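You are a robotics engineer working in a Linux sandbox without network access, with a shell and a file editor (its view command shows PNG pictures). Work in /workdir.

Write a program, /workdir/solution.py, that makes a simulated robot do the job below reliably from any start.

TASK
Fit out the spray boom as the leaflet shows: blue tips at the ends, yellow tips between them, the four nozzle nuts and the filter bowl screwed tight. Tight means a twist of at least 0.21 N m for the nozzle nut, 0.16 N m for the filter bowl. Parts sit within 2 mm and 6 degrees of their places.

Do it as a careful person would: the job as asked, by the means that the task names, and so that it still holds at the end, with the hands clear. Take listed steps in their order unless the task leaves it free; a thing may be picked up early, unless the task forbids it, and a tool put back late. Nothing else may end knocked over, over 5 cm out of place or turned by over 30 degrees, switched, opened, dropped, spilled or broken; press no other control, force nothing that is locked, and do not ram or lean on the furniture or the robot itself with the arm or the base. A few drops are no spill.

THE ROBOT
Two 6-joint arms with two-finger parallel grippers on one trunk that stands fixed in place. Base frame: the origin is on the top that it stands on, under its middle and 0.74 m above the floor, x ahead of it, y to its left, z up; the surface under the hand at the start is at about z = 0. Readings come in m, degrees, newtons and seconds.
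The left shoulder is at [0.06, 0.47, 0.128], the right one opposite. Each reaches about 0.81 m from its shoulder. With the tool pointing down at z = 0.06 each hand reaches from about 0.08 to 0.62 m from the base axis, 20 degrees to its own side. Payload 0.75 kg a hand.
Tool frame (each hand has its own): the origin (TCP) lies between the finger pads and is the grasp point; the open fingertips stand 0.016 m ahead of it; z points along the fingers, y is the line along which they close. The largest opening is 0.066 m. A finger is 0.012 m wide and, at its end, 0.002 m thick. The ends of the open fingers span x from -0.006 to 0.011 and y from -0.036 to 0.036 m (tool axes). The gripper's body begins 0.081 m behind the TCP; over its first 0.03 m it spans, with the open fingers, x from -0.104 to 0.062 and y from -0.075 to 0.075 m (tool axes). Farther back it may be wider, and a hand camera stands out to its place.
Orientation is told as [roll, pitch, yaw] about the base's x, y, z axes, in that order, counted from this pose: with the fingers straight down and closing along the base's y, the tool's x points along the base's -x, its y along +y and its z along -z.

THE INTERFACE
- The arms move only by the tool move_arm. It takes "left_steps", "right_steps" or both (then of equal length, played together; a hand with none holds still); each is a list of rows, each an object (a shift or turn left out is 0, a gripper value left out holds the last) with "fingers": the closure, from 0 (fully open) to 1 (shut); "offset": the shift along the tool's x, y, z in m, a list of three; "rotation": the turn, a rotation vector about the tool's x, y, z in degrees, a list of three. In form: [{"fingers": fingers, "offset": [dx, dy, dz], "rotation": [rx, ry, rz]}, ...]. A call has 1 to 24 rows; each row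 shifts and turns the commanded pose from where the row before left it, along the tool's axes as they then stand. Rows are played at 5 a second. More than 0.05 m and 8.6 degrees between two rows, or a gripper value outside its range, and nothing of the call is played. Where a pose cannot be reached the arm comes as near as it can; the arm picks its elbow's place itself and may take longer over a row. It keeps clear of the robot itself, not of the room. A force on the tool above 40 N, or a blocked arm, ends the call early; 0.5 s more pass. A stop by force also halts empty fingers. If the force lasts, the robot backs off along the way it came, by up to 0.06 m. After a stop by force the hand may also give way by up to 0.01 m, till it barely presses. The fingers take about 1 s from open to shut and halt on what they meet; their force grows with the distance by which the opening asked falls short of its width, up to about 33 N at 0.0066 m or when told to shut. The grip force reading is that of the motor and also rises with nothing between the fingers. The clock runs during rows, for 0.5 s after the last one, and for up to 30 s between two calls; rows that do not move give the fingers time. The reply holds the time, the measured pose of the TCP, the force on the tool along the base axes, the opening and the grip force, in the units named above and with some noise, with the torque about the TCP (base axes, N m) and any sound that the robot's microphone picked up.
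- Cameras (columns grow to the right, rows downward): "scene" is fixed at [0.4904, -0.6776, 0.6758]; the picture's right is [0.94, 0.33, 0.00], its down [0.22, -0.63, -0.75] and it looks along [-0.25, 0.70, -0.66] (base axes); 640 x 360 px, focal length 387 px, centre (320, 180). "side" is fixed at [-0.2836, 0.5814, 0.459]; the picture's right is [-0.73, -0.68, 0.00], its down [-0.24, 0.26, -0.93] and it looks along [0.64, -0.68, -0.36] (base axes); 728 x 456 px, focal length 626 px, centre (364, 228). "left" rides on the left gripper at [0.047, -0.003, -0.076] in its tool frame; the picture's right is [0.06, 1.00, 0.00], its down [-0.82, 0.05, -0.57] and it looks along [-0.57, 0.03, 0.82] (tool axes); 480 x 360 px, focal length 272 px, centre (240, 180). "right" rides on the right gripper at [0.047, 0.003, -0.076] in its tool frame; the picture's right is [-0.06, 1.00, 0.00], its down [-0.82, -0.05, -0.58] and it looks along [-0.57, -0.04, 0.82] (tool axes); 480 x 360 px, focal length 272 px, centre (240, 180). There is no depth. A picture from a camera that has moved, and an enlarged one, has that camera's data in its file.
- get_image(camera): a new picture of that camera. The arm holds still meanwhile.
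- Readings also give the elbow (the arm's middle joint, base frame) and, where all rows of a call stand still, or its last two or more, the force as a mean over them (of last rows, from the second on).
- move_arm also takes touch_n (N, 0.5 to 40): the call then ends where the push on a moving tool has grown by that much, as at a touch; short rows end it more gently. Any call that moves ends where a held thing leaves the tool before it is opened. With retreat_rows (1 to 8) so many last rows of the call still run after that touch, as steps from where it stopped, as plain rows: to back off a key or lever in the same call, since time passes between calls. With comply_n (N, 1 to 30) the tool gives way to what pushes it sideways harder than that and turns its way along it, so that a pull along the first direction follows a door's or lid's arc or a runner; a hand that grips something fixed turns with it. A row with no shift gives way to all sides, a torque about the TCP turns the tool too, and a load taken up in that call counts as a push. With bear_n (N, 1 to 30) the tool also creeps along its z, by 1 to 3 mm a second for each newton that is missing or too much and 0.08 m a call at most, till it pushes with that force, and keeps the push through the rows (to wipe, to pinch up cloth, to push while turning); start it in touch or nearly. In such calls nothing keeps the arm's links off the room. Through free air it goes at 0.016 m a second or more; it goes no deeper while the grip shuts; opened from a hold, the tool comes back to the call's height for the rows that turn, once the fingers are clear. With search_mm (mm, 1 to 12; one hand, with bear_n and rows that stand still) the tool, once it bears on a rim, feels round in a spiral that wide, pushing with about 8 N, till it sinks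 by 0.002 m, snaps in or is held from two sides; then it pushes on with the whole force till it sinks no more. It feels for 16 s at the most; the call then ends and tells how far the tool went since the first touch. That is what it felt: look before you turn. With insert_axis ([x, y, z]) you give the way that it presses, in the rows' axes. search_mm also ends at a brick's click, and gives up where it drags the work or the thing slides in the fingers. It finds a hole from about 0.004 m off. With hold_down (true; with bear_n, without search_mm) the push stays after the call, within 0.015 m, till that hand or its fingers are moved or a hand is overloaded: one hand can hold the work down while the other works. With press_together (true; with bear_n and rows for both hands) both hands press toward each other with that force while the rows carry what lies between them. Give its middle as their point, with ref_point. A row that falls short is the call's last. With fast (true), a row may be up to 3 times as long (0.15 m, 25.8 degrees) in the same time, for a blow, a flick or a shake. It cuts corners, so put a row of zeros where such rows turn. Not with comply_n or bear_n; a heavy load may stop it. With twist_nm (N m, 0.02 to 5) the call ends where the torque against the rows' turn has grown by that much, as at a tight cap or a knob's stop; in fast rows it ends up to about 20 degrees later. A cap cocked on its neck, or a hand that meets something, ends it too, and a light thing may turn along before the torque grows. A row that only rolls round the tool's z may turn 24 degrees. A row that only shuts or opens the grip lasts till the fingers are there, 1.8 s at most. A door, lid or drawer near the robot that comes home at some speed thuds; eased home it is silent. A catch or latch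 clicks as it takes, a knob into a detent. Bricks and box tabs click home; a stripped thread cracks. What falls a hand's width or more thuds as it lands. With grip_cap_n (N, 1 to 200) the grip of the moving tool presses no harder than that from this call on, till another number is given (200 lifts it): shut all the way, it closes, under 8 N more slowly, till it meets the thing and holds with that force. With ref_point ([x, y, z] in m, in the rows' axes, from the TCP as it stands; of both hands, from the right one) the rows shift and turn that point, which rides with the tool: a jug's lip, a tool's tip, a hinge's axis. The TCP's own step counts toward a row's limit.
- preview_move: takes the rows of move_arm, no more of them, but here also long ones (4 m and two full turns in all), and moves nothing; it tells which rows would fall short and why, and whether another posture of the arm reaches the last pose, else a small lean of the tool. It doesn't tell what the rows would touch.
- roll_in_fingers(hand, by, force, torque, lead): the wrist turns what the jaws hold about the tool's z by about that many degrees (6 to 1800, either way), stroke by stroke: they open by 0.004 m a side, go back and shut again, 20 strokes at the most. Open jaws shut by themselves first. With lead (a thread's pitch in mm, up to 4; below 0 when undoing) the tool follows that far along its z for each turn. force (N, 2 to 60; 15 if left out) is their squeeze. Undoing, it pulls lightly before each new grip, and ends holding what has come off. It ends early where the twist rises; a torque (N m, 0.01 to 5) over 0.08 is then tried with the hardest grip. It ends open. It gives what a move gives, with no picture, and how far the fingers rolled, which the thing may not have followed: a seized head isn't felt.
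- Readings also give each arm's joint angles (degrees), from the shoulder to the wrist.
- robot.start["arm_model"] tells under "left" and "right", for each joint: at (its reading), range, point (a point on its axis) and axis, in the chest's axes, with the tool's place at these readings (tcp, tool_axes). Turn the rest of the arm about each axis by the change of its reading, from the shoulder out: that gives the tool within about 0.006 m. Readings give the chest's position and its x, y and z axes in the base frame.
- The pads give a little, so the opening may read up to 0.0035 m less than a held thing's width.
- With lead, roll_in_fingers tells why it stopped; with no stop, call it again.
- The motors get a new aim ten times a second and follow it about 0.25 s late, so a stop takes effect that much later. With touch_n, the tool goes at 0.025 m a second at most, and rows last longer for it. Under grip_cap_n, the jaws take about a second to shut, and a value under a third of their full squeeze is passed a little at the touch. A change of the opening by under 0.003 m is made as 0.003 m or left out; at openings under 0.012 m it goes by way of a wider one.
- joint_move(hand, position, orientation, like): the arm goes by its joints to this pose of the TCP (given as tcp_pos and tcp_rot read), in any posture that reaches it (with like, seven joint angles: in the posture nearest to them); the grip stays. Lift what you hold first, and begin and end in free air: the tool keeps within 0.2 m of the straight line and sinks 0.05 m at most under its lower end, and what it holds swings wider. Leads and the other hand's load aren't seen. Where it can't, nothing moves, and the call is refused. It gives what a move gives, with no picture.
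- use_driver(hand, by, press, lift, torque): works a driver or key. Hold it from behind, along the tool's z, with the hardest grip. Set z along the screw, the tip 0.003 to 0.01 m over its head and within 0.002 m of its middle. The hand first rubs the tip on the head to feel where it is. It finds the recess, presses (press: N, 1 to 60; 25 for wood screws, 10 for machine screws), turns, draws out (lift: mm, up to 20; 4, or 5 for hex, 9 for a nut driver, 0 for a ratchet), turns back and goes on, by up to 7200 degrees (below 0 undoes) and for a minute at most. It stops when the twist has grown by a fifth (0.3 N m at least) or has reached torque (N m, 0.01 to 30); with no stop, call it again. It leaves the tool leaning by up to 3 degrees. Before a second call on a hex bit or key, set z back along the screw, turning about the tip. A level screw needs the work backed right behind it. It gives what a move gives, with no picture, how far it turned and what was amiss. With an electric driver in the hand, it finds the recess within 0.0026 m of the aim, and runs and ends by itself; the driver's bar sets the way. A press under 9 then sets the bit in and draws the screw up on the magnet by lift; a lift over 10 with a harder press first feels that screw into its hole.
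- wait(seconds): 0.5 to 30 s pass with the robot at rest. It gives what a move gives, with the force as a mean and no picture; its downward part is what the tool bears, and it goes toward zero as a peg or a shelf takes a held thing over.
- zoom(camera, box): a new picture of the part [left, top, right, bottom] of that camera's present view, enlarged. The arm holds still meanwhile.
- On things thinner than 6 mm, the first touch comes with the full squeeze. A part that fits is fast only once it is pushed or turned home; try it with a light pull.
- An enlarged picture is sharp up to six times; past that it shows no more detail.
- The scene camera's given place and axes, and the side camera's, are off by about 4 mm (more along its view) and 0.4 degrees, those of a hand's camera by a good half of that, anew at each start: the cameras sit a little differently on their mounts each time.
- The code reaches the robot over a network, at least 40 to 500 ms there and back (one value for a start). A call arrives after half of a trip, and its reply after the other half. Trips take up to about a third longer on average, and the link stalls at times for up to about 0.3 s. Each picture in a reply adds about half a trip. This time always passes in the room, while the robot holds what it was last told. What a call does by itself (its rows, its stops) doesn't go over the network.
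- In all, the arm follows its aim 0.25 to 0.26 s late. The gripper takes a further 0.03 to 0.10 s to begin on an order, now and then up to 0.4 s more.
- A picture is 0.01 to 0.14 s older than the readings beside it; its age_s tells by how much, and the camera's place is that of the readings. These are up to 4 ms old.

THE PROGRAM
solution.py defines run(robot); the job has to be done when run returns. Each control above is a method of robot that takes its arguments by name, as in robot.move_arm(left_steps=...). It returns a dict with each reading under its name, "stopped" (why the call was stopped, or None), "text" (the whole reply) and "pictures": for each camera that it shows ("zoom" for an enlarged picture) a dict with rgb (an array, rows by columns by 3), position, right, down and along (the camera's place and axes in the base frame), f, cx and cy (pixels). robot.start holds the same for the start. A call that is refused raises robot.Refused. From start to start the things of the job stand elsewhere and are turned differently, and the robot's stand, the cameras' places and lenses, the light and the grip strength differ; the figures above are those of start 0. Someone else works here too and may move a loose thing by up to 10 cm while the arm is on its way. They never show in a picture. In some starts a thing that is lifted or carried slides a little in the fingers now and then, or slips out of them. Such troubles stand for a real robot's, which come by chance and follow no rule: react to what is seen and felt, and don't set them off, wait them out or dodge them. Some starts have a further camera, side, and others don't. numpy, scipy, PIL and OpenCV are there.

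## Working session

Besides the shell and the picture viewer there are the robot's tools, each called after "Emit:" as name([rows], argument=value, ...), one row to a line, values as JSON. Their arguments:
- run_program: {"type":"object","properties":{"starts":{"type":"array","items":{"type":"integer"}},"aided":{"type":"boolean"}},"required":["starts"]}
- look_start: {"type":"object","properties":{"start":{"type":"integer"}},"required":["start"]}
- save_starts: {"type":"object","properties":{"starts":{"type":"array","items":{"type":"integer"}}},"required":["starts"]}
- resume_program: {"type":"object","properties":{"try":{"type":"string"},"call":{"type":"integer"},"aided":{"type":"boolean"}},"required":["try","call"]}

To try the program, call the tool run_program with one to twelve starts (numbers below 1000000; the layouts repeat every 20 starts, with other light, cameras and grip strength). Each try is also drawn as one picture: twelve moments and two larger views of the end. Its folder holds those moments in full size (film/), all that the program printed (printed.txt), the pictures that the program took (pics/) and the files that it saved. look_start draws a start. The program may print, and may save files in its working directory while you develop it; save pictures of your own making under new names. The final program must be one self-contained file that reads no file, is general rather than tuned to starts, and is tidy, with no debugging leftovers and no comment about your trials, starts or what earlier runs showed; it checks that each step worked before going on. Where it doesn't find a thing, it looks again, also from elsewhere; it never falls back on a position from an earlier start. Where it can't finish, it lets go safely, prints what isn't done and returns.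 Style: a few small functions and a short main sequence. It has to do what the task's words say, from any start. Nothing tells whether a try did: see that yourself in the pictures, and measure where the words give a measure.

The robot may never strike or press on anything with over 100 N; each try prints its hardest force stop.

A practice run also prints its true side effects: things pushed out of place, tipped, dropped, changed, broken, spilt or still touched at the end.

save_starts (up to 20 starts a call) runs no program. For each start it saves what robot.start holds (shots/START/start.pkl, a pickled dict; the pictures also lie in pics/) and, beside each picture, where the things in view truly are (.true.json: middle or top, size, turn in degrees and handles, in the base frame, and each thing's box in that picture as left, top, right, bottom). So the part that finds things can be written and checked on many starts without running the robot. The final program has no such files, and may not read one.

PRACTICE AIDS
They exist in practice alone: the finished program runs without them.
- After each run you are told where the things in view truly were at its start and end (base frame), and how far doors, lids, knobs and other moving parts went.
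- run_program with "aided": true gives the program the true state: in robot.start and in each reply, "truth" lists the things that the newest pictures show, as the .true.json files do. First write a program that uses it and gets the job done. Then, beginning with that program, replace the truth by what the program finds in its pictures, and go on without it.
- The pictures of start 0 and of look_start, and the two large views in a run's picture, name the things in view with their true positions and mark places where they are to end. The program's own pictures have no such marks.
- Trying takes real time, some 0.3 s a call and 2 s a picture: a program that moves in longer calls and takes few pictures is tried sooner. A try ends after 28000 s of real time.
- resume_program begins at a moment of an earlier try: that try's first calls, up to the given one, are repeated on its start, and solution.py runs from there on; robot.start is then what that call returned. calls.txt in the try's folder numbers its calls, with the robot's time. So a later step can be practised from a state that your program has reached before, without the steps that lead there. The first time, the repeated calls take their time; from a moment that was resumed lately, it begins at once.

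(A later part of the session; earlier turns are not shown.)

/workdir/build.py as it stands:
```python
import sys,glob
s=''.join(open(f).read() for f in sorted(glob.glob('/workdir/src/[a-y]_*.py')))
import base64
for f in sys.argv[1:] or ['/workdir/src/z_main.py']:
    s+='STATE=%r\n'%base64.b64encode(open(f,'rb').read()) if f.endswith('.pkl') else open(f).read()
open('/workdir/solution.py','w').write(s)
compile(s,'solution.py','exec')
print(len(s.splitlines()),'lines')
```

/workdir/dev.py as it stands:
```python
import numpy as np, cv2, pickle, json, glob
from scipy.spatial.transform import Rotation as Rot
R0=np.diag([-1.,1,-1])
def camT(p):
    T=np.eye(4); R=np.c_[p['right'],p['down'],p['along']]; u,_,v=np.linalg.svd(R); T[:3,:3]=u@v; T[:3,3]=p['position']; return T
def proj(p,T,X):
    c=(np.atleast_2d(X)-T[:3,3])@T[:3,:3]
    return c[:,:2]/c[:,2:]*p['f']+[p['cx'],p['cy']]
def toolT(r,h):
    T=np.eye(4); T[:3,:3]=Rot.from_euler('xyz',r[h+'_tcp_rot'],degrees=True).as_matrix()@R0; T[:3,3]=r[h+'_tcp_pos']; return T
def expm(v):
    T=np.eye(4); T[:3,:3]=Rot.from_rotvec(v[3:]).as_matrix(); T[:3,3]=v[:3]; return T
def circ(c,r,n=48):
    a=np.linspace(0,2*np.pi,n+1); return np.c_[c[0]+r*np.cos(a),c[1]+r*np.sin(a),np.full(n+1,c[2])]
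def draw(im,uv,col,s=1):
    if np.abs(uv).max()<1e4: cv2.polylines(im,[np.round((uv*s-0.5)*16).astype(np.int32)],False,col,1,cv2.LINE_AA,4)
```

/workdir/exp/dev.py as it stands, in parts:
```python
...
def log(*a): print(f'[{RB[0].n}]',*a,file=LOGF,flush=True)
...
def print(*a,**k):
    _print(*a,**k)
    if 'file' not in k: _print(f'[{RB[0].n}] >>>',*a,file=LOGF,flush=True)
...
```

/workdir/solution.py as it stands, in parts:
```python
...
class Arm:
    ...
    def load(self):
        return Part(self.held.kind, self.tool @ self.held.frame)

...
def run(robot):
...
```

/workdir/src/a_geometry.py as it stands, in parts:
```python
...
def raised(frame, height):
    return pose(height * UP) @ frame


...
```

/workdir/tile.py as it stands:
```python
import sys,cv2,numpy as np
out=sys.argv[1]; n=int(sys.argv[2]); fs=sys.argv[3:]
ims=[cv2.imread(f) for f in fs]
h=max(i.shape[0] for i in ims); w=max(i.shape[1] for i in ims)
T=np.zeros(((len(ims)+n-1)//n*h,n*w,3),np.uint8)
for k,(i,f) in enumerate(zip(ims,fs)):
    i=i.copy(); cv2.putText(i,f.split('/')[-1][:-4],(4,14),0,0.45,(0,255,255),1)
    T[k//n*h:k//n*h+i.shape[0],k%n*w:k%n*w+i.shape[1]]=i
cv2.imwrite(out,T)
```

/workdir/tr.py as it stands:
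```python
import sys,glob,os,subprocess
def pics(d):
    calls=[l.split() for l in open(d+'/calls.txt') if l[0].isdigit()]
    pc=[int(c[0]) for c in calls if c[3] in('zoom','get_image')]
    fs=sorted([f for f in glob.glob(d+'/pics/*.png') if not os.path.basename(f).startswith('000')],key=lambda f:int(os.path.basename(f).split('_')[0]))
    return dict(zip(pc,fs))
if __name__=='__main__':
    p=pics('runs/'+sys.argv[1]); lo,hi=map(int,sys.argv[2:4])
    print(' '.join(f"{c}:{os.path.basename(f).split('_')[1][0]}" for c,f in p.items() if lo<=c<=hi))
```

```bash
cd /workdir; python3 build.py; grep -v TEXT $(ls -d runs/*_start262 | tail -1)/log.txt | cut -c1-190
```

```text
1314 lines
[355] ===== put blue tip -180 clock 0
[355]  plan blue tip right 0.2 [ 238.2 -218.5   21.3] tilt 0 merit 0.82 -15/0/0
[361]  plan blue tip right 0.0 [ 240.  -227.7   20.1] tilt 0 merit 0.90 0/0/0
[365]    fit pick [-0.8  1.8 -0.5] [0. 0. 0.] 0.99 91 d0 [ 239.1 -225.9    3.6] truth [ 236. -226.] foot 6 tilt 0
[367]    fit pick [ 0.2  0.6 -0.3] [0. 0. 0.] 0.95 90 d1 [ 239.3 -225.3    3.3] truth [ 236. -226.] foot 6 tilt 0
[373]    sink 37.6->29.3 (to 29.3) off [ 0.1 -0.5] F 4.3->4.4 lim 6 bend -0.5 steps 5 -0/0/-0
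[376]    hold [ 1.4 -0.1 23.7] axis [0.2 0.2] refit [ 1.  -0.3 -1.8] [0.  0.2] 0.71/40 1.00/59 w10.6 d2 est [ 237.2 -225.4   35.9] 0.5 truth [ 235. -226.] foot 37 tilt 0
[380]    fit localise [-7.5  0.5  0.5] [-0.9 -1.   0.3] 0.91 157 d3
[386]    sink 88.8->81.8 (to 82.0) off [ 0.2 -0.1] F 6.3->6.3 lim 6 bend 0.2 steps 5 -0/0/-0
[388]    hold [ 1.4 -0.1 23.7] axis [0.2 0.2] refit [-0.1 -0.  -0.1] [0.2 0.2] 1.00/47 1.00/47 w10.6 d4 est [ 114.1 -230.1   81.1] 0.2 truth [ 104. -230.] foot 82 tilt 1
[388]    fit localise [-0.5  0.7  0.7] [-0.3 -0.3 -0. ] 0.87 170 d5 d6
[388]    offset [ 0.3 -0.9 80.4] tilt 0.3
[400]    sink 80.4->67.1 (to 65.0) off [1.  1.4] F 6.3->17.7 lim 12 bend 3.8 steps 12 -0/0/0
[402] ===== secure blue tip -180 clock 614.2
[404]    fit localise [-1.6  0.6 -0. ] [ 0.  -0.7  0.1] 0.81 92 d7
[405]    fit localise [0.  0.1 0.4] [-0.1  0.1 -0.1] 0.82 129 d8 d9
[405]   height blue tip [ 0.6  0.5 67.5] 1.00 share 0.98 True d10 truth [ 104. -229.] foot 69 tilt 1
[408] >>> The boom is fitted out.
[408] end 626.9
```

```bash
cd /workdir; cat > /tmp/x.py <<'E'
NSTEPS=4
_grasp=grasp; _pick=pick; FIRST=[True]
def pick(*a):
    FIRST[0]=True; return _pick(*a)
def grasp(arm,tool):
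    _grasp(arm,raised(tool,-0.002*FIRST[0])); log('   grasp',FIRST[0],arm.opening); FIRST[0]=False
E
python3 build.py src/z_main.py exp/dev.py runs/034_start262/ck355.pkl /tmp/x.py
```

```text
1430 lines
```

Emit:
resume_program(try="034_start262", call=355, aided=true)

```text
start 262: the program ran to its end; ended at 783 s after 158 calls; force stops 0; side effects: none; picture: runs/041_start262/film.png
truly, at the start (base frame, m): tip strainer middle [0.228, -0.073, 0.015], turned -14.0 degrees; blue spray tip middle [0.193, -0.322, 0.016], turned -90.0 degrees; tip strainer middle [0.249, 0.353, 0.015], turned 64.0 degrees; yellow spray tip middle [0.192, -0.226, 0.016], turned -90.0 degrees; tip strainer middle [0.35, 0.004, 0.015], turned -31.0 degrees; yellow spray tip middle [0.236, -0.274, 0.016], turned -88.0 degrees; tip strainer middle [0.275, -0.048, 0.015], turned 8.0 degrees; blue spray tip middle [0.236, -0.226, 0.016], turned -92.0 degrees; line filter middle [0.234, -0.009, 0.021], turned -66.0 degrees; nozzle nut middle [0.303, 0.274, 0.01], turned -15.0 degrees; nozzle nut middle [0.282, 0.143, 0.01], turned 41.0 degrees; nozzle nut middle [0.295, 0.091, 0.01], turned -90.0 degrees; nozzle nut middle [0.343, -0.047, 0.01], turned -1.0 degrees; filter bowl middle [0.295, -0.125, 0.018], turned 142.0 degrees; leaflet middle [0.486, -0.034, 0.133], turned -88.0 degrees; strainer board middle [0.21, 0.14, 0.007], turned -90.0 degrees
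truly, at the end (base frame, m): tip strainer middle [0.105, -0.23, 0.058], turned -21.0 degrees; blue spray tip middle [0.105, 0.129, 0.079], turned -140.0 degrees; tip strainer middle [0.105, 0.13, 0.058], turned 65.0 degrees; yellow spray tip middle [0.192, -0.226, 0.016], turned -90.0 degrees; tip strainer middle [0.105, 0.009, 0.058], turned 20.0 degrees; yellow spray tip middle [0.236, -0.274, 0.016], turned -88.0 degrees; tip strainer middle [0.105, -0.11, 0.058], turned 17.0 degrees; blue spray tip middle [0.105, -0.229, 0.079], turned -91.0 degrees; line filter middle [0.234, -0.009, 0.021], turned -66.0 degrees; nozzle nut middle [0.303, 0.274, 0.01], turned -15.0 degrees; nozzle nut middle [0.282, 0.143, 0.01], turned 41.0 degrees; nozzle nut middle [0.295, 0.091, 0.01], turned -90.0 degrees; nozzle nut middle [0.343, -0.047, 0.01], turned -1.0 degrees; filter bowl middle [0.295, -0.125, 0.018], turned 142.0 degrees; red spray tip middle [0.237, -0.322, 0.016], turned -90.0 degrees; screw tin middle [0.413, 0.464, 0.032], turned -87.0 degrees
The boom is fitted out.
```

```bash
cd /workdir; python3 build.py; grep -v "TEXT\|localise\|plan" $(ls -d runs/*_start262 | tail -1)/log.txt | cut -c1-190
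```

```text
1314 lines
[355] ===== put blue tip -180 clock 0
[365]    fit pick [-0.9  2.  -0.8] [0. 0. 0.] 1.00 89 d0 [ 239.1 -225.7    3.3] truth [ 236. -226.] foot 6 tilt 0
[367]    fit pick [ 0.2  0.3 -0.1] [0. 0. 0.] 0.91 88 d1 [ 239.3 -225.4    3.3] truth [ 236. -226.] foot 6 tilt 0
[373]    sink 35.5->27.3 (to 27.3) off [0. 1.] F 5.3->5.2 lim 6 bend -0.4 steps 5 0/-0/-0
[374]    grasp True 0.0173
[382]    sink 38.8->31.2 (to 32.3) off [-0.1  0.2] F 5.9->5.7 lim 6 bend 0.2 steps 5 -0/0/0
[384]    grasp False 0.0106
[386]    hold [ 1.1 -0.2 24.8] axis [0.5 0.4] refit [0.9 0.5 0.6] [0.4 0.3] 0.15/8 1.00/60 w10.6 d2 est [ 237.4 -225.4   37. ] 0.8 truth [ 235. -226.] foot 37 tilt 0
[396]    sink 89.3->82.4 (to 82.0) off [-0.5  0.5] F 6.0->5.1 lim 6 bend 0.2 steps 5 0/0/1
[398]    hold [ 1.1 -0.2 24.8] axis [0.5 0.4] refit [-0.1 -0.   0.1] [ 0.2 -0. ] 0.98/48 0.98/48 w10.6 d4 est [ 113.6 -229.5   82.2] 0.2 truth [ 104. -230.] foot 83 tilt 1
[398]    offset [ 0.  -0.5 81.3] tilt 0.5
[412]    sink 81.3->66.7 (to 65.0) off [0.8 0.4] F 5.1->21.0 lim 12 bend 5.7 steps 14 -0/0/1
[414] ===== secure blue tip -180 clock 629.2
[417]   height blue tip [ 0.3  0.7 68.4] 1.00 share 0.98 True d10 truth [ 104. -229.] foot 69 tilt 1
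[417] ===== put blue tip 180 clock 631.0
[425]    fit pick [ 2.4 -1.2 -1.3] [0. 0. 0.] 0.99 87 d11 [ 202.3 -322.8    2.3] truth [ 193. -322.] foot 6 tilt 0
[427]    fit pick [ 0.2 -0.2 -0.1] [0. 0. 0.] 0.93 88 d12 [ 202.5 -322.9    2.2] truth [ 193. -322.] foot 6 tilt 0
[436]    sink 34.5->26.3 (to 26.2) off [0.2 0.2] F 7.3->6.2 lim 6 bend -0.5 steps 8 30/-0/0
[437]    grasp True 0.0175
[446]    sink 37.5->31.5 (to 31.2) off [0.2 0.5] F 5.6->6.2 lim 6 bend -0.2 steps 6 30/1/-0
[447]    grasp False 0.0108
[449]    hold [ 0.1  0.  26.8] axis [ 0.5 -0.4] refit [0.5 0.2 1.1] [-0.3 -0.2] 0.33/18 1.00/57 w10.8 d13 est [ 202.9 -322.    36.4] 0.6 truth [ 194. -321.] foot 38 tilt 1
[460]    sink 11.9->0.4 (to -12.0) off [ 0.5 -0.7] F 4.2->13.3 lim 5 bend 2.5 steps 7 -0/1/-1
[474]    fit pick [0.2 0.7 0.1] [0. 0. 0.] 0.99 89 d14 [278.3   4.2   1.2] truth [282.   4.] foot 0 tilt 0
[476]    fit pick [-0.  -0.   0.1] [0. 0. 0.] 1.00 96 d15 [278.2   4.2   1.3] truth [282.   4.] foot 0 tilt 0
[480]    sink 31.4->25.6 (to 25.3) off [0.2 0.7] F 4.6->3.3 lim 6 bend 0.2 steps 3 15/0/0
[482]    grasp True 0.0106
[484]    hold [-0.2  0.1 24. ] axis [ 0.5 -0.3] refit [-0.8  1.5  0.5] [ 0.4 -0.7] 0.19/11 1.00/52 w10.6 d16 est [278.3   5.4  29.8] 1.0 truth [281.   5.] foot 28 tilt 2
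[492]    sink 88.3->82.3 (to 82.0) off [ 1.2 -0.8] F 5.2->4.7 lim 6 bend -0.1 steps 3 1/0/-0
[494]    hold [-0.2  0.1 24. ] axis [ 0.5 -0.3] refit [-0.1  0.1  0.2] [-0.1 -0.3] 1.00/43 1.00/43 w10.6 d18 est [ 95.6 129.1  82.3] 0.4 truth [106. 129.] foot 83 tilt 0
[494]    offset [ 1.3 -0.1 80.8] tilt 0.4
[505]    sink 80.8->66.7 (to 65.0) off [-0.2 -0.4] F 4.7->20.4 lim 12 bend 7.8 steps 11 1/0/-1
[507] ===== secure blue tip 180 clock 770.3
[510]   height blue tip [ 0.2 -1.  69.6] 1.00 share 0.98 True d24 truth [105. 129.] foot 69 tilt 0
[513] >>> The boom is fitted out.
[513] end 783.3
```

```bash
cd /workdir; python3 build.py; cp solution.py old/solution_v6.py; md5sum solution.py; grep -n -i "debug\|truth\|trial\|open(\|pickle" solution.py; python3 - <<'E'
import ast,re
s=open('/workdir/solution.py').read(); t=ast.parse(s)
names=[n.name for n in ast.walk(t) if isinstance(n,(ast.FunctionDef,ast.ClassDef))]+[x.id for n in t.body if isinstance(n,ast.Assign) for x in ast.walk(n.targets[0]) if isinstance(x,ast.Name)]
print('unused:',[n for n in names if len(re.findall(r'\b'+n+r'\b',s))<2],'longest line',max(map(len,s.splitlines())))
E
```

```text
1314 lines
966eef707f551b3fbb15a75545804e36  solution.py
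unused: ['run'] longest line 133
```

Emit:
run_program(starts=[320,321,322,323,324,325,326,327,328,331,332,335], aided=false)

```text
start 320: the program ran to its end; ended at 2172 s after 1824 calls; force stops 0; side effects: none; picture: runs/042_start320/film.png
truly, at the start (base frame, m): tip strainer middle [0.521, 0.175, 0.015], turned 32.0 degrees; blue spray tip middle [0.323, -0.364, 0.016], turned -79.0 degrees; tip strainer middle [0.351, 0.1, 0.015], turned -24.0 degrees; yellow spray tip middle [0.304, -0.27, 0.016], turned -78.0 degrees; tip strainer middle [0.437, 0.041, 0.015], turned 9.0 degrees; yellow spray tip middle [0.357, -0.308, 0.016], turned -76.0 degrees; tip strainer middle [0.381, 0.142, 0.015], turned 130.0 degrees; blue spray tip middle [0.347, -0.261, 0.016], turned -81.0 degrees; line filter middle [0.31, -0.039, 0.021], turned -129.0 degrees; nozzle nut middle [0.303, 0.307, 0.01], turned -105.0 degrees; nozzle nut middle [0.449, 0.163, 0.01], turned -73.0 degrees; nozzle nut middle [0.396, 0.094, 0.01], turned -81.0 degrees; nozzle nut middle [0.394, 0.034, 0.01], turned -85.0 degrees; filter bowl middle [0.413, -0.074, 0.018], turned 156.0 degrees; spray boom middle [0.22, -0.05, 0.039], turned -90.0 degrees; strainer board middle [0.31, 0.14, 0.007], turned -90.0 degrees
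truly, at the end (base frame, m): tip strainer middle [0.205, -0.11, 0.058], turned 1.0 degrees; blue spray tip middle [0.204, -0.23, 0.078], turned -79.0 degrees; tip strainer middle [0.204, -0.23, 0.058], turned -25.0 degrees; yellow spray tip middle [0.205, 0.009, 0.078], turned -80.0 degrees; tip strainer middle [0.205, 0.009, 0.058], turned 21.0 degrees; yellow spray tip middle [0.204, -0.11, 0.078], turned -79.0 degrees; tip strainer middle [0.205, 0.129, 0.058], turned 167.0 degrees; blue spray tip middle [0.205, 0.129, 0.078], turned -67.0 degrees; line filter middle [0.205, -0.05, 0.065], turned -128.0 degrees; nozzle nut middle [0.205, 0.13, 0.069], turned -145.0 degrees; nozzle nut middle [0.205, -0.23, 0.069], turned -65.0 degrees; nozzle nut middle [0.205, 0.01, 0.069], turned -103.0 degrees; nozzle nut middle [0.205, -0.11, 0.069], turned -137.0 degrees; filter bowl middle [0.205, -0.05, 0.065], turned -52.0 degrees; red spray tip middle [0.367, -0.355, 0.016], turned -78.0 degrees; red spray tip middle [0.314, -0.317, 0.016], turned -78.0 degrees
The boom is fitted out.

start 321: the program ran to its end; ended at 2083 s after 1721 calls; force stops 0; side effects: none; picture: runs/042_start321/film.png
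truly, at the start (base frame, m): tip strainer middle [0.312, -0.077, 0.015], turned -68.0 degrees; blue spray tip middle [0.333, -0.34, 0.016], turned -90.0 degrees; tip strainer middle [0.197, 0.246, 0.015], turned -83.0 degrees; yellow spray tip middle [0.331, -0.244, 0.016], turned -89.0 degrees; tip strainer middle [0.372, 0.292, 0.015], turned -70.0 degrees; yellow spray tip middle [0.376, -0.292, 0.016], turned -87.0 degrees; tip strainer middle [0.486, 0.203, 0.015], turned 90.0 degrees; blue spray tip middle [0.375, -0.244, 0.016], turned -92.0 degrees; line filter middle [0.31, -0.03, 0.021], turned -82.0 degrees; nozzle nut middle [0.278, 0.281, 0.01], turned -39.0 degrees; nozzle nut middle [0.398, 0.164, 0.01], turned -113.0 degrees; nozzle nut middle [0.397, 0.113, 0.01], turned -89.0 degrees; nozzle nut middle [0.395, 0.052, 0.01], turned -100.0 degrees; filter bowl middle [0.386, -0.06, 0.018], turned 63.0 degrees; spray boom middle [0.22, -0.05, 0.039], turned -90.0 degrees; leaflet middle [0.584, -0.055, 0.133], turned -95.0 degrees
truly, at the end (base frame, m): tip strainer middle [0.204, -0.23, 0.058], turned -114.0 degrees; blue spray tip middle [0.204, -0.23, 0.078], turned -89.0 degrees; tip strainer middle [0.205, -0.11, 0.058], turned -83.0 degrees; yellow spray tip middle [0.205, 0.01, 0.078], turned -92.0 degrees; tip strainer middle [0.205, 0.129, 0.058], turned -70.0 degrees; yellow spray tip middle [0.204, -0.11, 0.078], turned -92.0 degrees; tip strainer middle [0.205, 0.009, 0.058], turned 73.0 degrees; blue spray tip middle [0.204, 0.129, 0.078], turned -103.0 degrees; line filter middle [0.205, -0.05, 0.065], turned -82.0 degrees; nozzle nut middle [0.205, -0.23, 0.069], turned -38.0 degrees; nozzle nut middle [0.205, -0.11, 0.069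], turned -106.0 degrees; nozzle nut middle [0.205, 0.01, 0.069], turned -107.0 degrees; nozzle nut middle [0.205, 0.13, 0.069], turned -126.0 degrees; filter bowl middle [0.205, -0.05, 0.065], turned 143.0 degrees; red spray tip middle [0.377, -0.34, 0.016], turned -89.0 degrees; red spray tip middle [0.332, -0.293, 0.016], turned -89.0 degrees
The boom is fitted out.

start 322: the program ran to its end; ended at 2375 s after 1812 calls; force stops 0; side effects: none; picture: runs/042_start322/film.png
truly, at the start (base frame, m): tip strainer middle [0.228, -0.073, 0.015], turned -14.0 degrees; blue spray tip middle [0.193, -0.322, 0.016], turned -90.0 degrees; tip strainer middle [0.249, 0.353, 0.015], turned 64.0 degrees; yellow spray tip middle [0.192, -0.226, 0.016], turned -90.0 degrees; tip strainer middle [0.35, 0.004, 0.015], turned -31.0 degrees; yellow spray tip middle [0.236, -0.274, 0.016], turned -88.0 degrees; tip strainer middle [0.275, -0.048, 0.015], turned 8.0 degrees; blue spray tip middle [0.236, -0.226, 0.016], turned -92.0 degrees; line filter middle [0.234, -0.009, 0.021], turned -66.0 degrees; nozzle nut middle [0.303, 0.274, 0.01], turned -15.0 degrees; nozzle nut middle [0.282, 0.143, 0.01], turned 41.0 degrees; nozzle nut middle [0.295, 0.091, 0.01], turned -90.0 degrees; nozzle nut middle [0.343, -0.047, 0.01], turned -1.0 degrees; filter bowl middle [0.295, -0.125, 0.018], turned 142.0 degrees; strainer board middle [0.21, 0.14, 0.007], turned -90.0 degrees; leaflet middle [0.486, -0.034, 0.133], turned -88.0 degrees
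truly, at the end (base frame, m): tip strainer middle [0.105, 0.01, 0.058], turned -159.0 degrees; blue spray tip middle [0.105, 0.13, 0.078], turned -60.0 degrees; tip strainer middle [0.105, 0.129, 0.058], turned 64.0 degrees; yellow spray tip middle [0.105, 0.01, 0.078], turned -95.0 degrees; tip strainer middle [0.105, -0.11, 0.058], turned 151.0 degrees; yellow spray tip middle [0.105, -0.11, 0.078], turned -86.0 degrees; tip strainer middle [0.105, -0.23, 0.058], turned 15.0 degrees; blue spray tip middle [0.104, -0.23, 0.078], turned -94.0 degrees; line filter middle [0.105, -0.049, 0.065], turned -66.0 degrees; nozzle nut middle [0.105, 0.13, 0.069], turned -11.0 degrees; nozzle nut middle [0.105, 0.01, 0.069], turned 23.0 degrees; nozzle nut middle [0.105, -0.11, 0.069], turned -130.0 degrees; nozzle nut middle [0.105, -0.23, 0.069], turned -58.0 degrees; filter bowl middle [0.105, -0.05, 0.065], turned 163.0 degrees; red spray tip middle [0.237, -0.322, 0.016], turned -90.0 degrees; screw tin middle [0.413, 0.464, 0.032], turned -87.0 degrees
Setback: no loose strainer is in sight
The boom is fitted out.

start 323: the program ran to its end; ended at 2849 s after 1850 calls; force stops 0; side effects: none; picture: runs/042_start323/film.png
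truly, at the start (base frame, m): tip strainer middle [0.386, -0.001, 0.015], turned 147.0 degrees; blue spray tip middle [0.263, -0.311, 0.016], turned -103.0 degrees; tip strainer middle [0.274, -0.013, 0.015], turned -164.0 degrees; yellow spray tip middle [0.283, -0.218, 0.016], turned -102.0 degrees; tip strainer middle [0.375, -0.062, 0.015], turned -115.0 degrees; yellow spray tip middle [0.316, -0.274, 0.016], turned -100.0 degrees; tip strainer middle [0.159, 0.328, 0.015], turned 148.0 degrees; blue spray tip middle [0.326, -0.227, 0.016], turned -105.0 degrees; line filter middle [0.227, 0.007, 0.021], turned -103.0 degrees; nozzle nut middle [0.385, 0.259, 0.01], turned -37.0 degrees; nozzle nut middle [0.341, 0.173, 0.01], turned -75.0 degrees; nozzle nut middle [0.385, 0.11, 0.01], turned -86.0 degrees; nozzle nut middle [0.329, 0.006, 0.01], turned -79.0 degrees; filter bowl middle [0.317, -0.07, 0.018], turned -98.0 degrees; leaflet middle [0.526, -0.039, 0.133], turned -90.0 degrees; spray boom middle [0.17, -0.05, 0.039], turned -90.0 degrees
truly, at the end (base frame, m): tip strainer middle [0.155, 0.13, 0.058], turned 168.0 degrees; blue spray tip middle [0.155, 0.13, 0.078], turned -99.0 degrees; tip strainer middle [0.155, -0.229, 0.058], turned -156.0 degrees; yellow spray tip middle [0.155, 0.01, 0.078], turned -91.0 degrees; yellow spray tip middle [0.154, -0.109, 0.078], turned -104.0 degrees; tip strainer middle [0.155, 0.01, 0.058], turned 144.0 degrees; line filter middle [0.155, -0.05, 0.065], turned -103.0 degrees; nozzle nut middle [0.155, -0.11, 0.069], turned -43.0 degrees; nozzle nut middle [0.155, 0.13, 0.069], turned -95.0 degrees; nozzle nut middle [0.155, 0.01, 0.069], turned -138.0 degrees; nozzle nut middle [0.155, -0.23,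 0.069], turned -109.0 degrees; filter bowl middle [0.155, -0.05, 0.065], turned -37.0 degrees; red spray tip middle [0.306, -0.321, 0.016], turned -102.0 degrees; red spray tip middle [0.273, -0.265, 0.016], turned -101.0 degrees; tip board middle [0.294, -0.269, 0.005], turned -102.0 degrees; screw tin middle [0.463, 0.464, 0.032], turned -87.0 degrees
The boom is fitted out.

start 324: the program ran to its end; ended at 2049 s after 1647 calls; force stops 0; side effects: none; picture: runs/042_start324/film.png
truly, at the start (base frame, m): tip strainer middle [0.203, 0.276, 0.015], turned -29.0 degrees; blue spray tip middle [0.305, -0.336, 0.016], turned -86.0 degrees; tip strainer middle [0.318, 0.006, 0.015], turned 166.0 degrees; yellow spray tip middle [0.298, -0.24, 0.016], turned -86.0 degrees; tip strainer middle [0.348, -0.115, 0.015], turned -41.0 degrees; yellow spray tip middle [0.345, -0.285, 0.016], turned -84.0 degrees; tip strainer middle [0.513, 0.256, 0.015], turned -38.0 degrees; blue spray tip middle [0.342, -0.237, 0.016], turned -88.0 degrees; line filter middle [0.356, 0.009, 0.021], turned 15.0 degrees; nozzle nut middle [0.421, 0.205, 0.01], turned -98.0 degrees; nozzle nut middle [0.427, 0.144, 0.01], turned -108.0 degrees; nozzle nut middle [0.406, 0.071, 0.01], turned -76.0 degrees; nozzle nut middle [0.398, -0.06, 0.01], turned 34.0 degrees; filter bowl middle [0.347, -0.166, 0.025], turned -106.0 degrees; strainer board middle [0.31, 0.14, 0.007], turned -90.0 degrees; spray boom middle [0.22, -0.05, 0.039], turned -90.0 degrees
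truly, at the end (base frame, m): tip strainer middle [0.205, 0.129, 0.058], turned -29.0 degrees; blue spray tip middle [0.205, -0.23, 0.078], turned -86.0 degrees; tip strainer middle [0.205, -0.23, 0.058], turned 165.0 degrees; yellow spray tip middle [0.205, 0.009, 0.078], turned -83.0 degrees; tip strainer middle [0.205, -0.11, 0.058], turned 20.0 degrees; yellow spray tip middle [0.205, -0.11, 0.078], turned -82.0 degrees; tip strainer middle [0.205, 0.009, 0.058], turned -68.0 degrees; blue spray tip middle [0.205, 0.13, 0.078], turned -109.0 degrees; line filter middle [0.204, -0.05, 0.065], turned 15.0 degrees; nozzle nut middle [0.205, 0.13, 0.069], turned -150.0 degrees; nozzle nut middle [0.205, 0.01, 0.069], turned -143.0 degrees; nozzle nut middle [0.205, -0.23, 0.069], turned -109.0 degrees; nozzle nut middle [0.205, -0.11, 0.069], turned -17.0 degrees; filter bowl middle [0.205, -0.05, 0.065], turned -97.0 degrees; red spray tip middle [0.349, -0.332, 0.016], turned -86.0 degrees; red spray tip middle [0.302, -0.288, 0.016], turned -85.0 degrees
The boom is fitted out.

start 325: the program ran to its end; ended at 2604 s after 1764 calls; force stops 0; side effects: none; picture: runs/042_start325/film.png
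truly, at the start (base frame, m): tip strainer middle [0.151, 0.238, 0.015], turned 85.0 degrees; blue spray tip middle [0.314, -0.339, 0.016], turned -93.0 degrees; tip strainer middle [0.391, 0.163, 0.015], turned 15.0 degrees; yellow spray tip middle [0.319, -0.243, 0.016], turned -93.0 degrees; tip strainer middle [0.145, 0.318, 0.015], turned 151.0 degrees; yellow spray tip middle [0.361, -0.293, 0.016], turned -91.0 degrees; tip strainer middle [0.31, -0.083, 0.015], turned 66.0 degrees; blue spray tip middle [0.363, -0.245, 0.016], turned -96.0 degrees; line filter middle [0.361, -0.056, 0.021], turned -108.0 degrees; nozzle nut middle [0.414, 0.282, 0.01], turned -73.0 degrees; nozzle nut middle [0.449, 0.176, 0.01], turned 7.0 degrees; nozzle nut middle [0.407, 0.106, 0.01], turned -39.0 degrees; nozzle nut middle [0.409, -0.062, 0.01], turned 151.0 degrees; filter bowl middle [0.345, -0.137, 0.018], turned -14.0 degrees; strainer board middle [0.31, 0.14, 0.007], turned -90.0 degrees; spray boom middle [0.22, -0.05, 0.039], turned -90.0 degrees
truly, at the end (base frame, m): tip strainer middle [0.205, 0.129, 0.058], turned 84.0 degrees; blue spray tip middle [0.204, -0.23, 0.078], turned -97.0 degrees; tip strainer middle [0.205, 0.009, 0.058], turned 52.0 degrees; yellow spray tip middle [0.205, 0.009, 0.078], turned -79.0 degrees; tip strainer middle [0.205, -0.11, 0.058], turned -162.0 degrees; yellow spray tip middle [0.204, -0.11, 0.078], turned -102.0 degrees; tip strainer middle [0.205, -0.23, 0.058], turned 96.0 degrees; blue spray tip middle [0.204, 0.129, 0.078], turned -102.0 degrees; line filter middle [0.205, -0.05, 0.065], turned -107.0 degrees; nozzle nut middle [0.205, 0.13, 0.069], turned -123.0 degrees; nozzle nut middle [0.205, -0.11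, 0.069], turned -5.0 degrees; nozzle nut middle [0.205, 0.01, 0.069], turned -74.0 degrees; nozzle nut middle [0.205, -0.23, 0.069], turned 140.0 degrees; filter bowl middle [0.205, -0.05, 0.065], turned -20.0 degrees; red spray tip middle [0.358, -0.341, 0.016], turned -93.0 degrees; red spray tip middle [0.317, -0.291, 0.016], turned -92.0 degrees
The boom is fitted out.

start 326: the program ran to its end; ended at 2170 s after 1742 calls; force stops 0; side effects: none; picture: runs/042_start326/film.png
truly, at the start (base frame, m): tip strainer middle [0.362, 0.221, 0.015], turned -21.0 degrees; blue spray tip middle [0.273, -0.312, 0.016], turned -82.0 degrees; tip strainer middle [0.365, 0.303, 0.015], turned 113.0 degrees; yellow spray tip middle [0.259, -0.217, 0.016], turned -81.0 degrees; tip strainer middle [0.33, -0.122, 0.015], turned 120.0 degrees; yellow spray tip middle [0.309, -0.258, 0.016], turned -79.0 degrees; tip strainer middle [0.371, -0.005, 0.015], turned 170.0 degrees; blue spray tip middle [0.302, -0.211, 0.016], turned -84.0 degrees; line filter middle [0.249, -0.053, 0.021], turned -117.0 degrees; nozzle nut middle [0.424, 0.322, 0.01], turned -161.0 degrees; nozzle nut middle [0.384, 0.152, 0.01], turned -80.0 degrees; nozzle nut middle [0.331, 0.158, 0.01], turned 32.0 degrees; nozzle nut middle [0.372, 0.062, 0.01], turned -114.0 degrees; filter bowl middle [0.351, -0.063, 0.025], turned -113.0 degrees; leaflet middle [0.538, -0.045, 0.133], turned -87.0 degrees; red spray tip middle [0.266, -0.265, 0.016], turned -81.0 degrees
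truly, at the end (base frame, m): tip strainer middle [0.155, -0.061, 0.058], turned -24.0 degrees; blue spray tip middle [0.155, -0.18, 0.078], turned -82.0 degrees; yellow spray tip middle [0.155, 0.059, 0.078], turned -137.0 degrees; tip strainer middle [0.155, -0.18, 0.058], turned 90.0 degrees; yellow spray tip middle [0.155, -0.06, 0.078], turned -60.0 degrees; tip strainer middle [0.155, 0.059, 0.058], turned 123.0 degrees; blue spray tip middle [0.156, 0.179, 0.078], turned -58.0 degrees; line filter middle [0.155, 0.0, 0.065], turned -126.0 degrees; nozzle nut middle [0.155, 0.18, 0.069], turned -178.0 degrees; nozzle nut middle [0.155, 0.06, 0.069], turned -135.0 degrees; nozzle nut middle [0.155, -0.18, 0.069], turned 5.0 degrees; nozzle nut middle [0.155, -0.06, 0.069], turned -178.0 degrees; filter bowl middle [0.155, 0.0, 0.065], turned -106.0 degrees; red spray tip middle [0.316, -0.307, 0.016], turned -81.0 degrees; red spray tip middle [0.266, -0.266, 0.016], turned -81.0 degrees; tip board middle [0.287, -0.263, 0.005], turned -81.0 degrees
Setback: the right arm was stopped: stopped in row 1 (right hand): the held thing left the tool; the commanded pose is now the measured one
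The boom is fitted out.

start 327: the program ran to its end; ended at 2015 s after 1683 calls; force stops 0; side effects: none; picture: runs/042_start327/film.png
truly, at the start (base frame, m): tip strainer middle [0.32, -0.128, 0.015], turned -46.0 degrees; blue spray tip middle [0.318, -0.367, 0.016], turned -79.0 degrees; tip strainer middle [0.287, -0.176, 0.015], turned 55.0 degrees; yellow spray tip middle [0.299, -0.273, 0.016], turned -79.0 degrees; tip strainer middle [0.148, 0.203, 0.015], turned -116.0 degrees; yellow spray tip middle [0.352, -0.312, 0.016], turned -77.0 degrees; tip strainer middle [0.307, 0.257, 0.015], turned 50.0 degrees; blue spray tip middle [0.343, -0.265, 0.016], turned -81.0 degrees; line filter middle [0.235, -0.062, 0.021], turned -111.0 degrees; nozzle nut middle [0.439, 0.13, 0.01], turned 53.0 degrees; nozzle nut middle [0.335, 0.143, 0.01], turned -166.0 degrees; nozzle nut middle [0.349, 0.088, 0.01], turned -75.0 degrees; nozzle nut middle [0.32, -0.021, 0.01], turned -107.0 degrees; filter bowl middle [0.264, -0.117, 0.025], turned -59.0 degrees; strainer board middle [0.26, 0.09, 0.007], turned -90.0 degrees; leaflet middle [0.514, -0.222, 0.133], turned -88.0 degrees
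truly, at the end (base frame, m): tip strainer middle [0.155, -0.28, 0.058], turned -47.0 degrees; blue spray tip middle [0.155, 0.079, 0.078], turned -76.0 degrees; tip strainer middle [0.155, -0.16, 0.058], turned 108.0 degrees; yellow spray tip middle [0.155, -0.04, 0.078], turned -178.0 degrees; tip strainer middle [0.155, -0.04, 0.058], turned -116.0 degrees; yellow spray tip middle [0.155, -0.16, 0.078], turned -78.0 degrees; tip strainer middle [0.155, 0.079, 0.058], turned 49.0 degrees; blue spray tip middle [0.154, -0.28, 0.078], turned -80.0 degrees; line filter middle [0.155, -0.1, 0.065], turned -111.0 degrees; nozzle nut middle [0.155, -0.04, 0.069], turned 58.0 degrees; nozzle nut middle [0.155, 0.08, 0.069], turned -164.0 degrees; nozzle nut middle [0.155, -0.16, 0.069], turned -100.0 degrees; nozzle nut middle [0.155, -0.28, 0.069], turned -135.0 degrees; filter bowl middle [0.155, -0.1, 0.065], turned -52.0 degrees; red spray tip middle [0.362, -0.358, 0.016], turned -79.0 degrees; red spray tip middle [0.309, -0.32, 0.016], turned -78.0 degrees
The boom is fitted out.

start 328: the program ran to its end; ended at 2741 s after 1708 calls; force stops 1, the hardest at 40 N; side effects: none; picture: runs/042_start328/film.png
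truly, at the start (base frame, m): tip strainer middle [0.212, 0.297, 0.015], turned 116.0 degrees; blue spray tip middle [0.307, -0.352, 0.016], turned -68.0 degrees; tip strainer middle [0.394, 0.253, 0.015], turned 97.0 degrees; yellow spray tip middle [0.271, -0.263, 0.016], turned -68.0 degrees; tip strainer middle [0.334, -0.142, 0.015], turned -105.0 degrees; yellow spray tip middle [0.329, -0.291, 0.016], turned -66.0 degrees; tip strainer middle [0.39, -0.115, 0.015], turned 127.0 degrees; blue spray tip middle [0.311, -0.246, 0.016], turned -70.0 degrees; line filter middle [0.272, -0.001, 0.021], turned 119.0 degrees; nozzle nut middle [0.427, 0.175, 0.01], turned -95.0 degrees; nozzle nut middle [0.36, 0.151, 0.01], turned -105.0 degrees; nozzle nut middle [0.343, 0.085, 0.01], turned -105.0 degrees; nozzle nut middle [0.308, -0.072, 0.01], turned -108.0 degrees; filter bowl middle [0.247, -0.064, 0.025], turned -73.0 degrees; strainer board middle [0.26, 0.14, 0.007], turned -90.0 degrees; leaflet middle [0.525, -0.108, 0.133], turned -90.0 degrees
truly, at the end (base frame, m): tip strainer middle [0.155, 0.13, 0.058], turned 112.0 degrees; blue spray tip middle [0.156, 0.13, 0.078], turned -103.0 degrees; tip strainer middle [0.155, 0.01, 0.058], turned 107.0 degrees; yellow spray tip middle [0.155, 0.01, 0.078], turned -63.0 degrees; tip strainer middle [0.155, -0.23, 0.058], turned -112.0 degrees; yellow spray tip middle [0.155, -0.11, 0.078], turned -85.0 degrees; tip strainer middle [0.155, -0.11, 0.058], turned 171.0 degrees; blue spray tip middle [0.155, -0.23, 0.078], turned -75.0 degrees; line filter middle [0.155, -0.049, 0.065], turned 134.0 degrees; nozzle nut middle [0.155, -0.11, 0.069], turned -128.0 degrees; nozzle nut middle [0.155, 0.13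, 0.069], turned -125.0 degrees; nozzle nut middle [0.155, 0.01, 0.069], turned -136.0 degrees; nozzle nut middle [0.155, -0.23, 0.069], turned -128.0 degrees; filter bowl middle [0.155, -0.05, 0.065], turned -67.0 degrees; red spray tip middle [0.347, -0.335, 0.016], turned -68.0 degrees; red spray tip middle [0.289, -0.307, 0.016], turned -67.0 degrees
Setback: the left arm was stopped: stopped in row 1 (left hand): the force on the tool passed its limit at 40 N (the readings are from after the stop); the commanded pose is now the measured one
The boom is fitted out.

start 331: the program ran to its end; ended at 2645 s after 1766 calls; force stops 0; side effects: none; picture: runs/042_start331/film.png
truly, at the start (base frame, m): tip strainer middle [0.505, 0.212, 0.015], turned 130.0 degrees; blue spray tip middle [0.354, -0.37, 0.016], turned -86.0 degrees; tip strainer middle [0.466, -0.134, 0.015], turned 170.0 degrees; yellow spray tip middle [0.347, -0.274, 0.016], turned -86.0 degrees; tip strainer middle [0.385, 0.266, 0.015], turned 17.0 degrees; yellow spray tip middle [0.395, -0.319, 0.016], turned -84.0 degrees; tip strainer middle [0.458, 0.236, 0.015], turned 9.0 degrees; blue spray tip middle [0.391, -0.271, 0.016], turned -88.0 degrees; line filter middle [0.38, -0.059, 0.021], turned -68.0 degrees; nozzle nut middle [0.295, 0.261, 0.01], turned 51.0 degrees; nozzle nut middle [0.453, 0.137, 0.01], turned -87.0 degrees; nozzle nut middle [0.459, 0.045, 0.01], turned -4.0 degrees; nozzle nut middle [0.465, -0.024, 0.01], turned -112.0 degrees; filter bowl middle [0.379, -0.14, 0.018], turned 78.0 degrees; spray boom middle [0.27, -0.1, 0.039], turned -90.0 degrees; strainer board middle [0.36, 0.09, 0.007], turned -90.0 degrees
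truly, at the end (base frame, m): tip strainer middle [0.255, -0.04, 0.058], turned 129.0 degrees; blue spray tip middle [0.255, 0.08, 0.078], turned -81.0 degrees; tip strainer middle [0.255, -0.28, 0.058], turned -160.0 degrees; yellow spray tip middle [0.255, -0.159, 0.078], turned -83.0 degrees; tip strainer middle [0.255, 0.08, 0.058], turned 17.0 degrees; yellow spray tip middle [0.255, -0.04, 0.078], turned -71.0 degrees; tip strainer middle [0.255, -0.159, 0.058], turned 9.0 degrees; blue spray tip middle [0.255, -0.28, 0.078], turned -89.0 degrees; line filter middle [0.255, -0.099, 0.065], turned -68.0 degrees; nozzle nut middle [0.255, -0.28, 0.069], turned 9.0 degrees; nozzle nut middle [0.255, 0.08, 0.069], turned -90.0 degrees; nozzle nut middle [0.255, -0.16, 0.069], turned -34.0 degrees; nozzle nut middle [0.255, -0.04, 0.069], turned -153.0 degrees; filter bowl middle [0.255, -0.1, 0.065], turned -144.0 degrees; red spray tip middle [0.351, -0.322, 0.016], turned -85.0 degrees; red spray tip middle [0.398, -0.367, 0.016], turned -86.0 degrees
The boom is fitted out.

start 332: the program ran to its end; ended at 2656 s after 1828 calls; force stops 0; side effects: none; picture: runs/042_start332/film.png
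truly, at the start (base frame, m): tip strainer middle [0.313, 0.118, 0.015], turned -74.0 degrees; blue spray tip middle [0.336, -0.325, 0.016], turned -85.0 degrees; tip strainer middle [0.271, -0.048, 0.015], turned 18.0 degrees; yellow spray tip middle [0.327, -0.23, 0.016], turned -84.0 degrees; tip strainer middle [0.289, 0.287, 0.015], turned -90.0 degrees; yellow spray tip middle [0.375, -0.273, 0.016], turned -82.0 degrees; tip strainer middle [0.25, 0.238, 0.015], turned 178.0 degrees; blue spray tip middle [0.371, -0.225, 0.016], turned -87.0 degrees; line filter middle [0.298, -0.161, 0.021], turned -84.0 degrees; nozzle nut middle [0.345, 0.21, 0.01], turned -69.0 degrees; nozzle nut middle [0.398, 0.105, 0.01], turned -115.0 degrees; nozzle nut middle [0.346, 0.041, 0.01], turned -106.0 degrees; nozzle nut middle [0.35, -0.128, 0.01], turned -10.0 degrees; filter bowl middle [0.24, -0.175, 0.025], turned -101.0 degrees; leaflet middle [0.548, -0.111, 0.133], turned -91.0 degrees; spray boom middle [0.17, -0.1, 0.039], turned -90.0 degrees
truly, at the end (base frame, m): tip strainer middle [0.155, -0.16, 0.058], turned -64.0 degrees; blue spray tip middle [0.154, -0.28, 0.078], turned -74.0 degrees; tip strainer middle [0.155, -0.28, 0.058], turned 23.0 degrees; yellow spray tip middle [0.155, -0.04, 0.078], turned 26.0 degrees; tip strainer middle [0.155, -0.04, 0.058], turned -33.0 degrees; yellow spray tip middle [0.155, -0.16, 0.078], turned -24.0 degrees; tip strainer middle [0.155, 0.079, 0.058], turned 177.0 degrees; blue spray tip middle [0.155, 0.079, 0.078], turned -90.0 degrees; line filter middle [0.155, -0.1, 0.065], turned -84.0 degrees; nozzle nut middle [0.155, 0.08, 0.069], turned -32.0 degrees; nozzle nut middle [0.155, -0.04, 0.069],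 turned -148.0 degrees; nozzle nut middle [0.155, -0.16, 0.069], turned -172.0 degrees; nozzle nut middle [0.155, -0.28, 0.069], turned -5.0 degrees; filter bowl middle [0.155, -0.1, 0.065], turned -94.0 degrees; red spray tip middle [0.38, -0.32, 0.016], turned -85.0 degrees; red spray tip middle [0.332, -0.277, 0.016], turned -84.0 degrees
Setback: no loose strainer is in sight
Setback: no loose yellow tip is in sight
The boom is fitted out.

start 335: the program ran to its end; ended at 2317 s after 1680 calls; force stops 0; side effects: none; picture: runs/042_start335/film.png
truly, at the start (base frame, m): tip strainer middle [0.41, -0.062, 0.015], turned 149.0 degrees; blue spray tip middle [0.371, -0.392, 0.016], turned -90.0 degrees; tip strainer middle [0.473, -0.17, 0.015], turned 22.0 degrees; yellow spray tip middle [0.37, -0.296, 0.016], turned -89.0 degrees; tip strainer middle [0.572, 0.134, 0.015], turned 81.0 degrees; yellow spray tip middle [0.415, -0.344, 0.016], turned -87.0 degrees; tip strainer middle [0.206, 0.149, 0.015], turned 51.0 degrees; blue spray tip middle [0.414, -0.296, 0.016], turned -92.0 degrees; line filter middle [0.337, -0.091, 0.021], turned -56.0 degrees; nozzle nut middle [0.336, 0.326, 0.01], turned 167.0 degrees; nozzle nut middle [0.492, 0.125, 0.01], turned 51.0 degrees; nozzle nut middle [0.437, 0.069, 0.01], turned -91.0 degrees; nozzle nut middle [0.461, -0.065, 0.01], turned -63.0 degrees; filter bowl middle [0.379, -0.181, 0.018], turned 19.0 degrees; spray boom middle [0.27, -0.1, 0.039], turned -90.0 degrees; strainer board middle [0.36, 0.09, 0.007], turned -90.0 degrees
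truly, at the end (base frame, m): tip strainer middle [0.255, -0.28, 0.058], turned 152.0 degrees; blue spray tip middle [0.255, 0.08, 0.078], turned -92.0 degrees; tip strainer middle [0.255, -0.16, 0.058], turned 21.0 degrees; yellow spray tip middle [0.254, -0.16, 0.078], turned -93.0 degrees; tip strainer middle [0.255, -0.04, 0.058], turned 97.0 degrees; yellow spray tip middle [0.254, -0.04, 0.078], turned -82.0 degrees; tip strainer middle [0.255, 0.08, 0.058], turned 65.0 degrees; blue spray tip middle [0.254, -0.28, 0.078], turned -70.0 degrees; line filter middle [0.255, -0.1, 0.065], turned -56.0 degrees; nozzle nut middle [0.255, 0.08, 0.069], turned 103.0 degrees; nozzle nut middle [0.255, -0.04, 0.069], turned 13.0 degrees; nozzle nut middle [0.255, -0.16, 0.069], turned -155.0 degrees; nozzle nut middle [0.255, -0.28, 0.069], turned -78.0 degrees; filter bowl middle [0.255, -0.1, 0.065], turned -140.0 degrees; red spray tip middle [0.371, -0.344, 0.016], turned -89.0 degrees; red spray tip middle [0.415, -0.392, 0.016], turned -89.0 degrees
The boom is fitted out.
```

```bash
cd /workdir; md5sum solution.py runs/042_start335/solution.py; python3 - <<'E'
from tr import *
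import json,numpy as np
def near(d,xy):
    out=[]
    for c,f in pics(d).items():
        j=json.load(open(f[:-4]+'.json')); p=np.array(j['position'])
        if 'zoom' in f and abs(p[0]+.047-xy[0])<.03 and abs(p[1]-xy[1])<.03 and c>60: out.append((c,f))
    return out
a=near('runs/042_start323',(.155,-.11)); b=near('runs/042_start323',(.155,-.23)); c=near('runs/042_start326',(.155,.18))
for x in(a,b,c): print([k for k,f in x])
subprocess.run(['python3','tile.py','v/a.png','3',a[2][1],a[3][1],b[-1][1],c[2][1],c[3][1],c[-1][1]])
for s in (322,326,328,332):
    p=pics(f'runs/042_start{s}'); cs=sorted(p); runs=[]
    for i,k in enumerate(cs):
        if 'zoom' not in p[k]:
            if runs and runs[-1][-1]==cs[i-1]: runs[-1].append(k)
            else: runs.append([k])
    print(s,[(r[0],r[-1]) for r in runs if len(r)>7],[[k for k in cs if k<r[0]][-5:] for r in runs if len(r)>7][1:])
E
```

```text
966eef707f551b3fbb15a75545804e36  solution.py
966eef707f551b3fbb15a75545804e36  runs/042_start335/solution.py
[292, 300, 313, 341, 647, 662, 921, 1148, 1276]
[72, 89, 120, 515, 533, 786, 989, 1012, 1142]
[148, 165, 192, 481, 497, 742, 1345, 1476]
322 [(18, 45), (296, 325)] [[247, 261, 262, 288, 289]]
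326 [(19, 47), (1152, 1178)] [[873, 1003, 1004, 1009, 1010]]
328 [(18, 46), (466, 495)] [[418, 428, 449, 453, 455]]
332 [(26, 54), (332, 358), (613, 644)] [[284, 297, 298, 324, 325], [585, 591, 592, 606, 607]]
```

View /workdir/v/a.png

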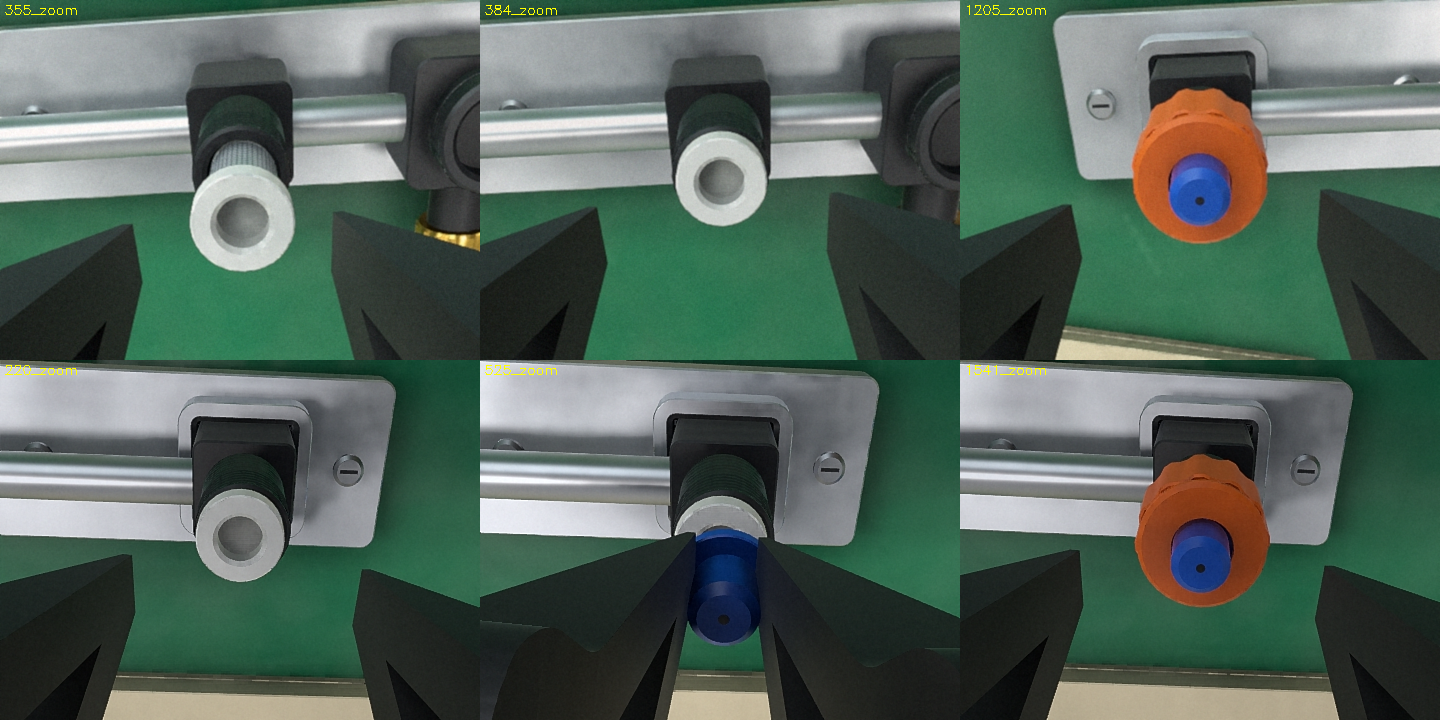

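```bash
cd /workdir; python3 - <<'E'
from tr import *
p=pics('runs/042_start328'); q=pics('runs/042_start326')
print([k for k in p if 440<k<520],[k for k in q if 1170<k<1230])
nxt=[k for k in p if k>490 and 'zoom' in p[k]][0]; z=[k for k in q if k>1170 and 'zoom' in q[k]][:2]
subprocess.run(['python3','tile.py','v/a.png','3',p[449],p[455],p[nxt],q[1010],q[z[0]],q[z[1]]]); print(nxt,z)
E
sed -n 455,467p runs/042_start328/calls.txt | tr '\n' ';'
```

```text
[449, 453, 455, 466, 468, 470, 472, 474, 480, 482, 484, 486, 488, 495, 496, 500, 504, 506, 514, 518] [1172, 1174, 1178, 1179, 1199, 1200, 1208, 1209]
496 [1179, 1200]
455 766.1 s zoom;456 767.9 s move_arm;457 769.1 s move_arm;458 770.3 s move_arm;459 771.5 s move_arm;460 772.7 s move_arm;461 774.0 s move_arm;462 775.4 s move_arm;463 778.6 s move_arm;464 781.8 s move_arm;465 783.4 s move_arm;466 783.9 s get_image;467 788.7 s move_arm;
```

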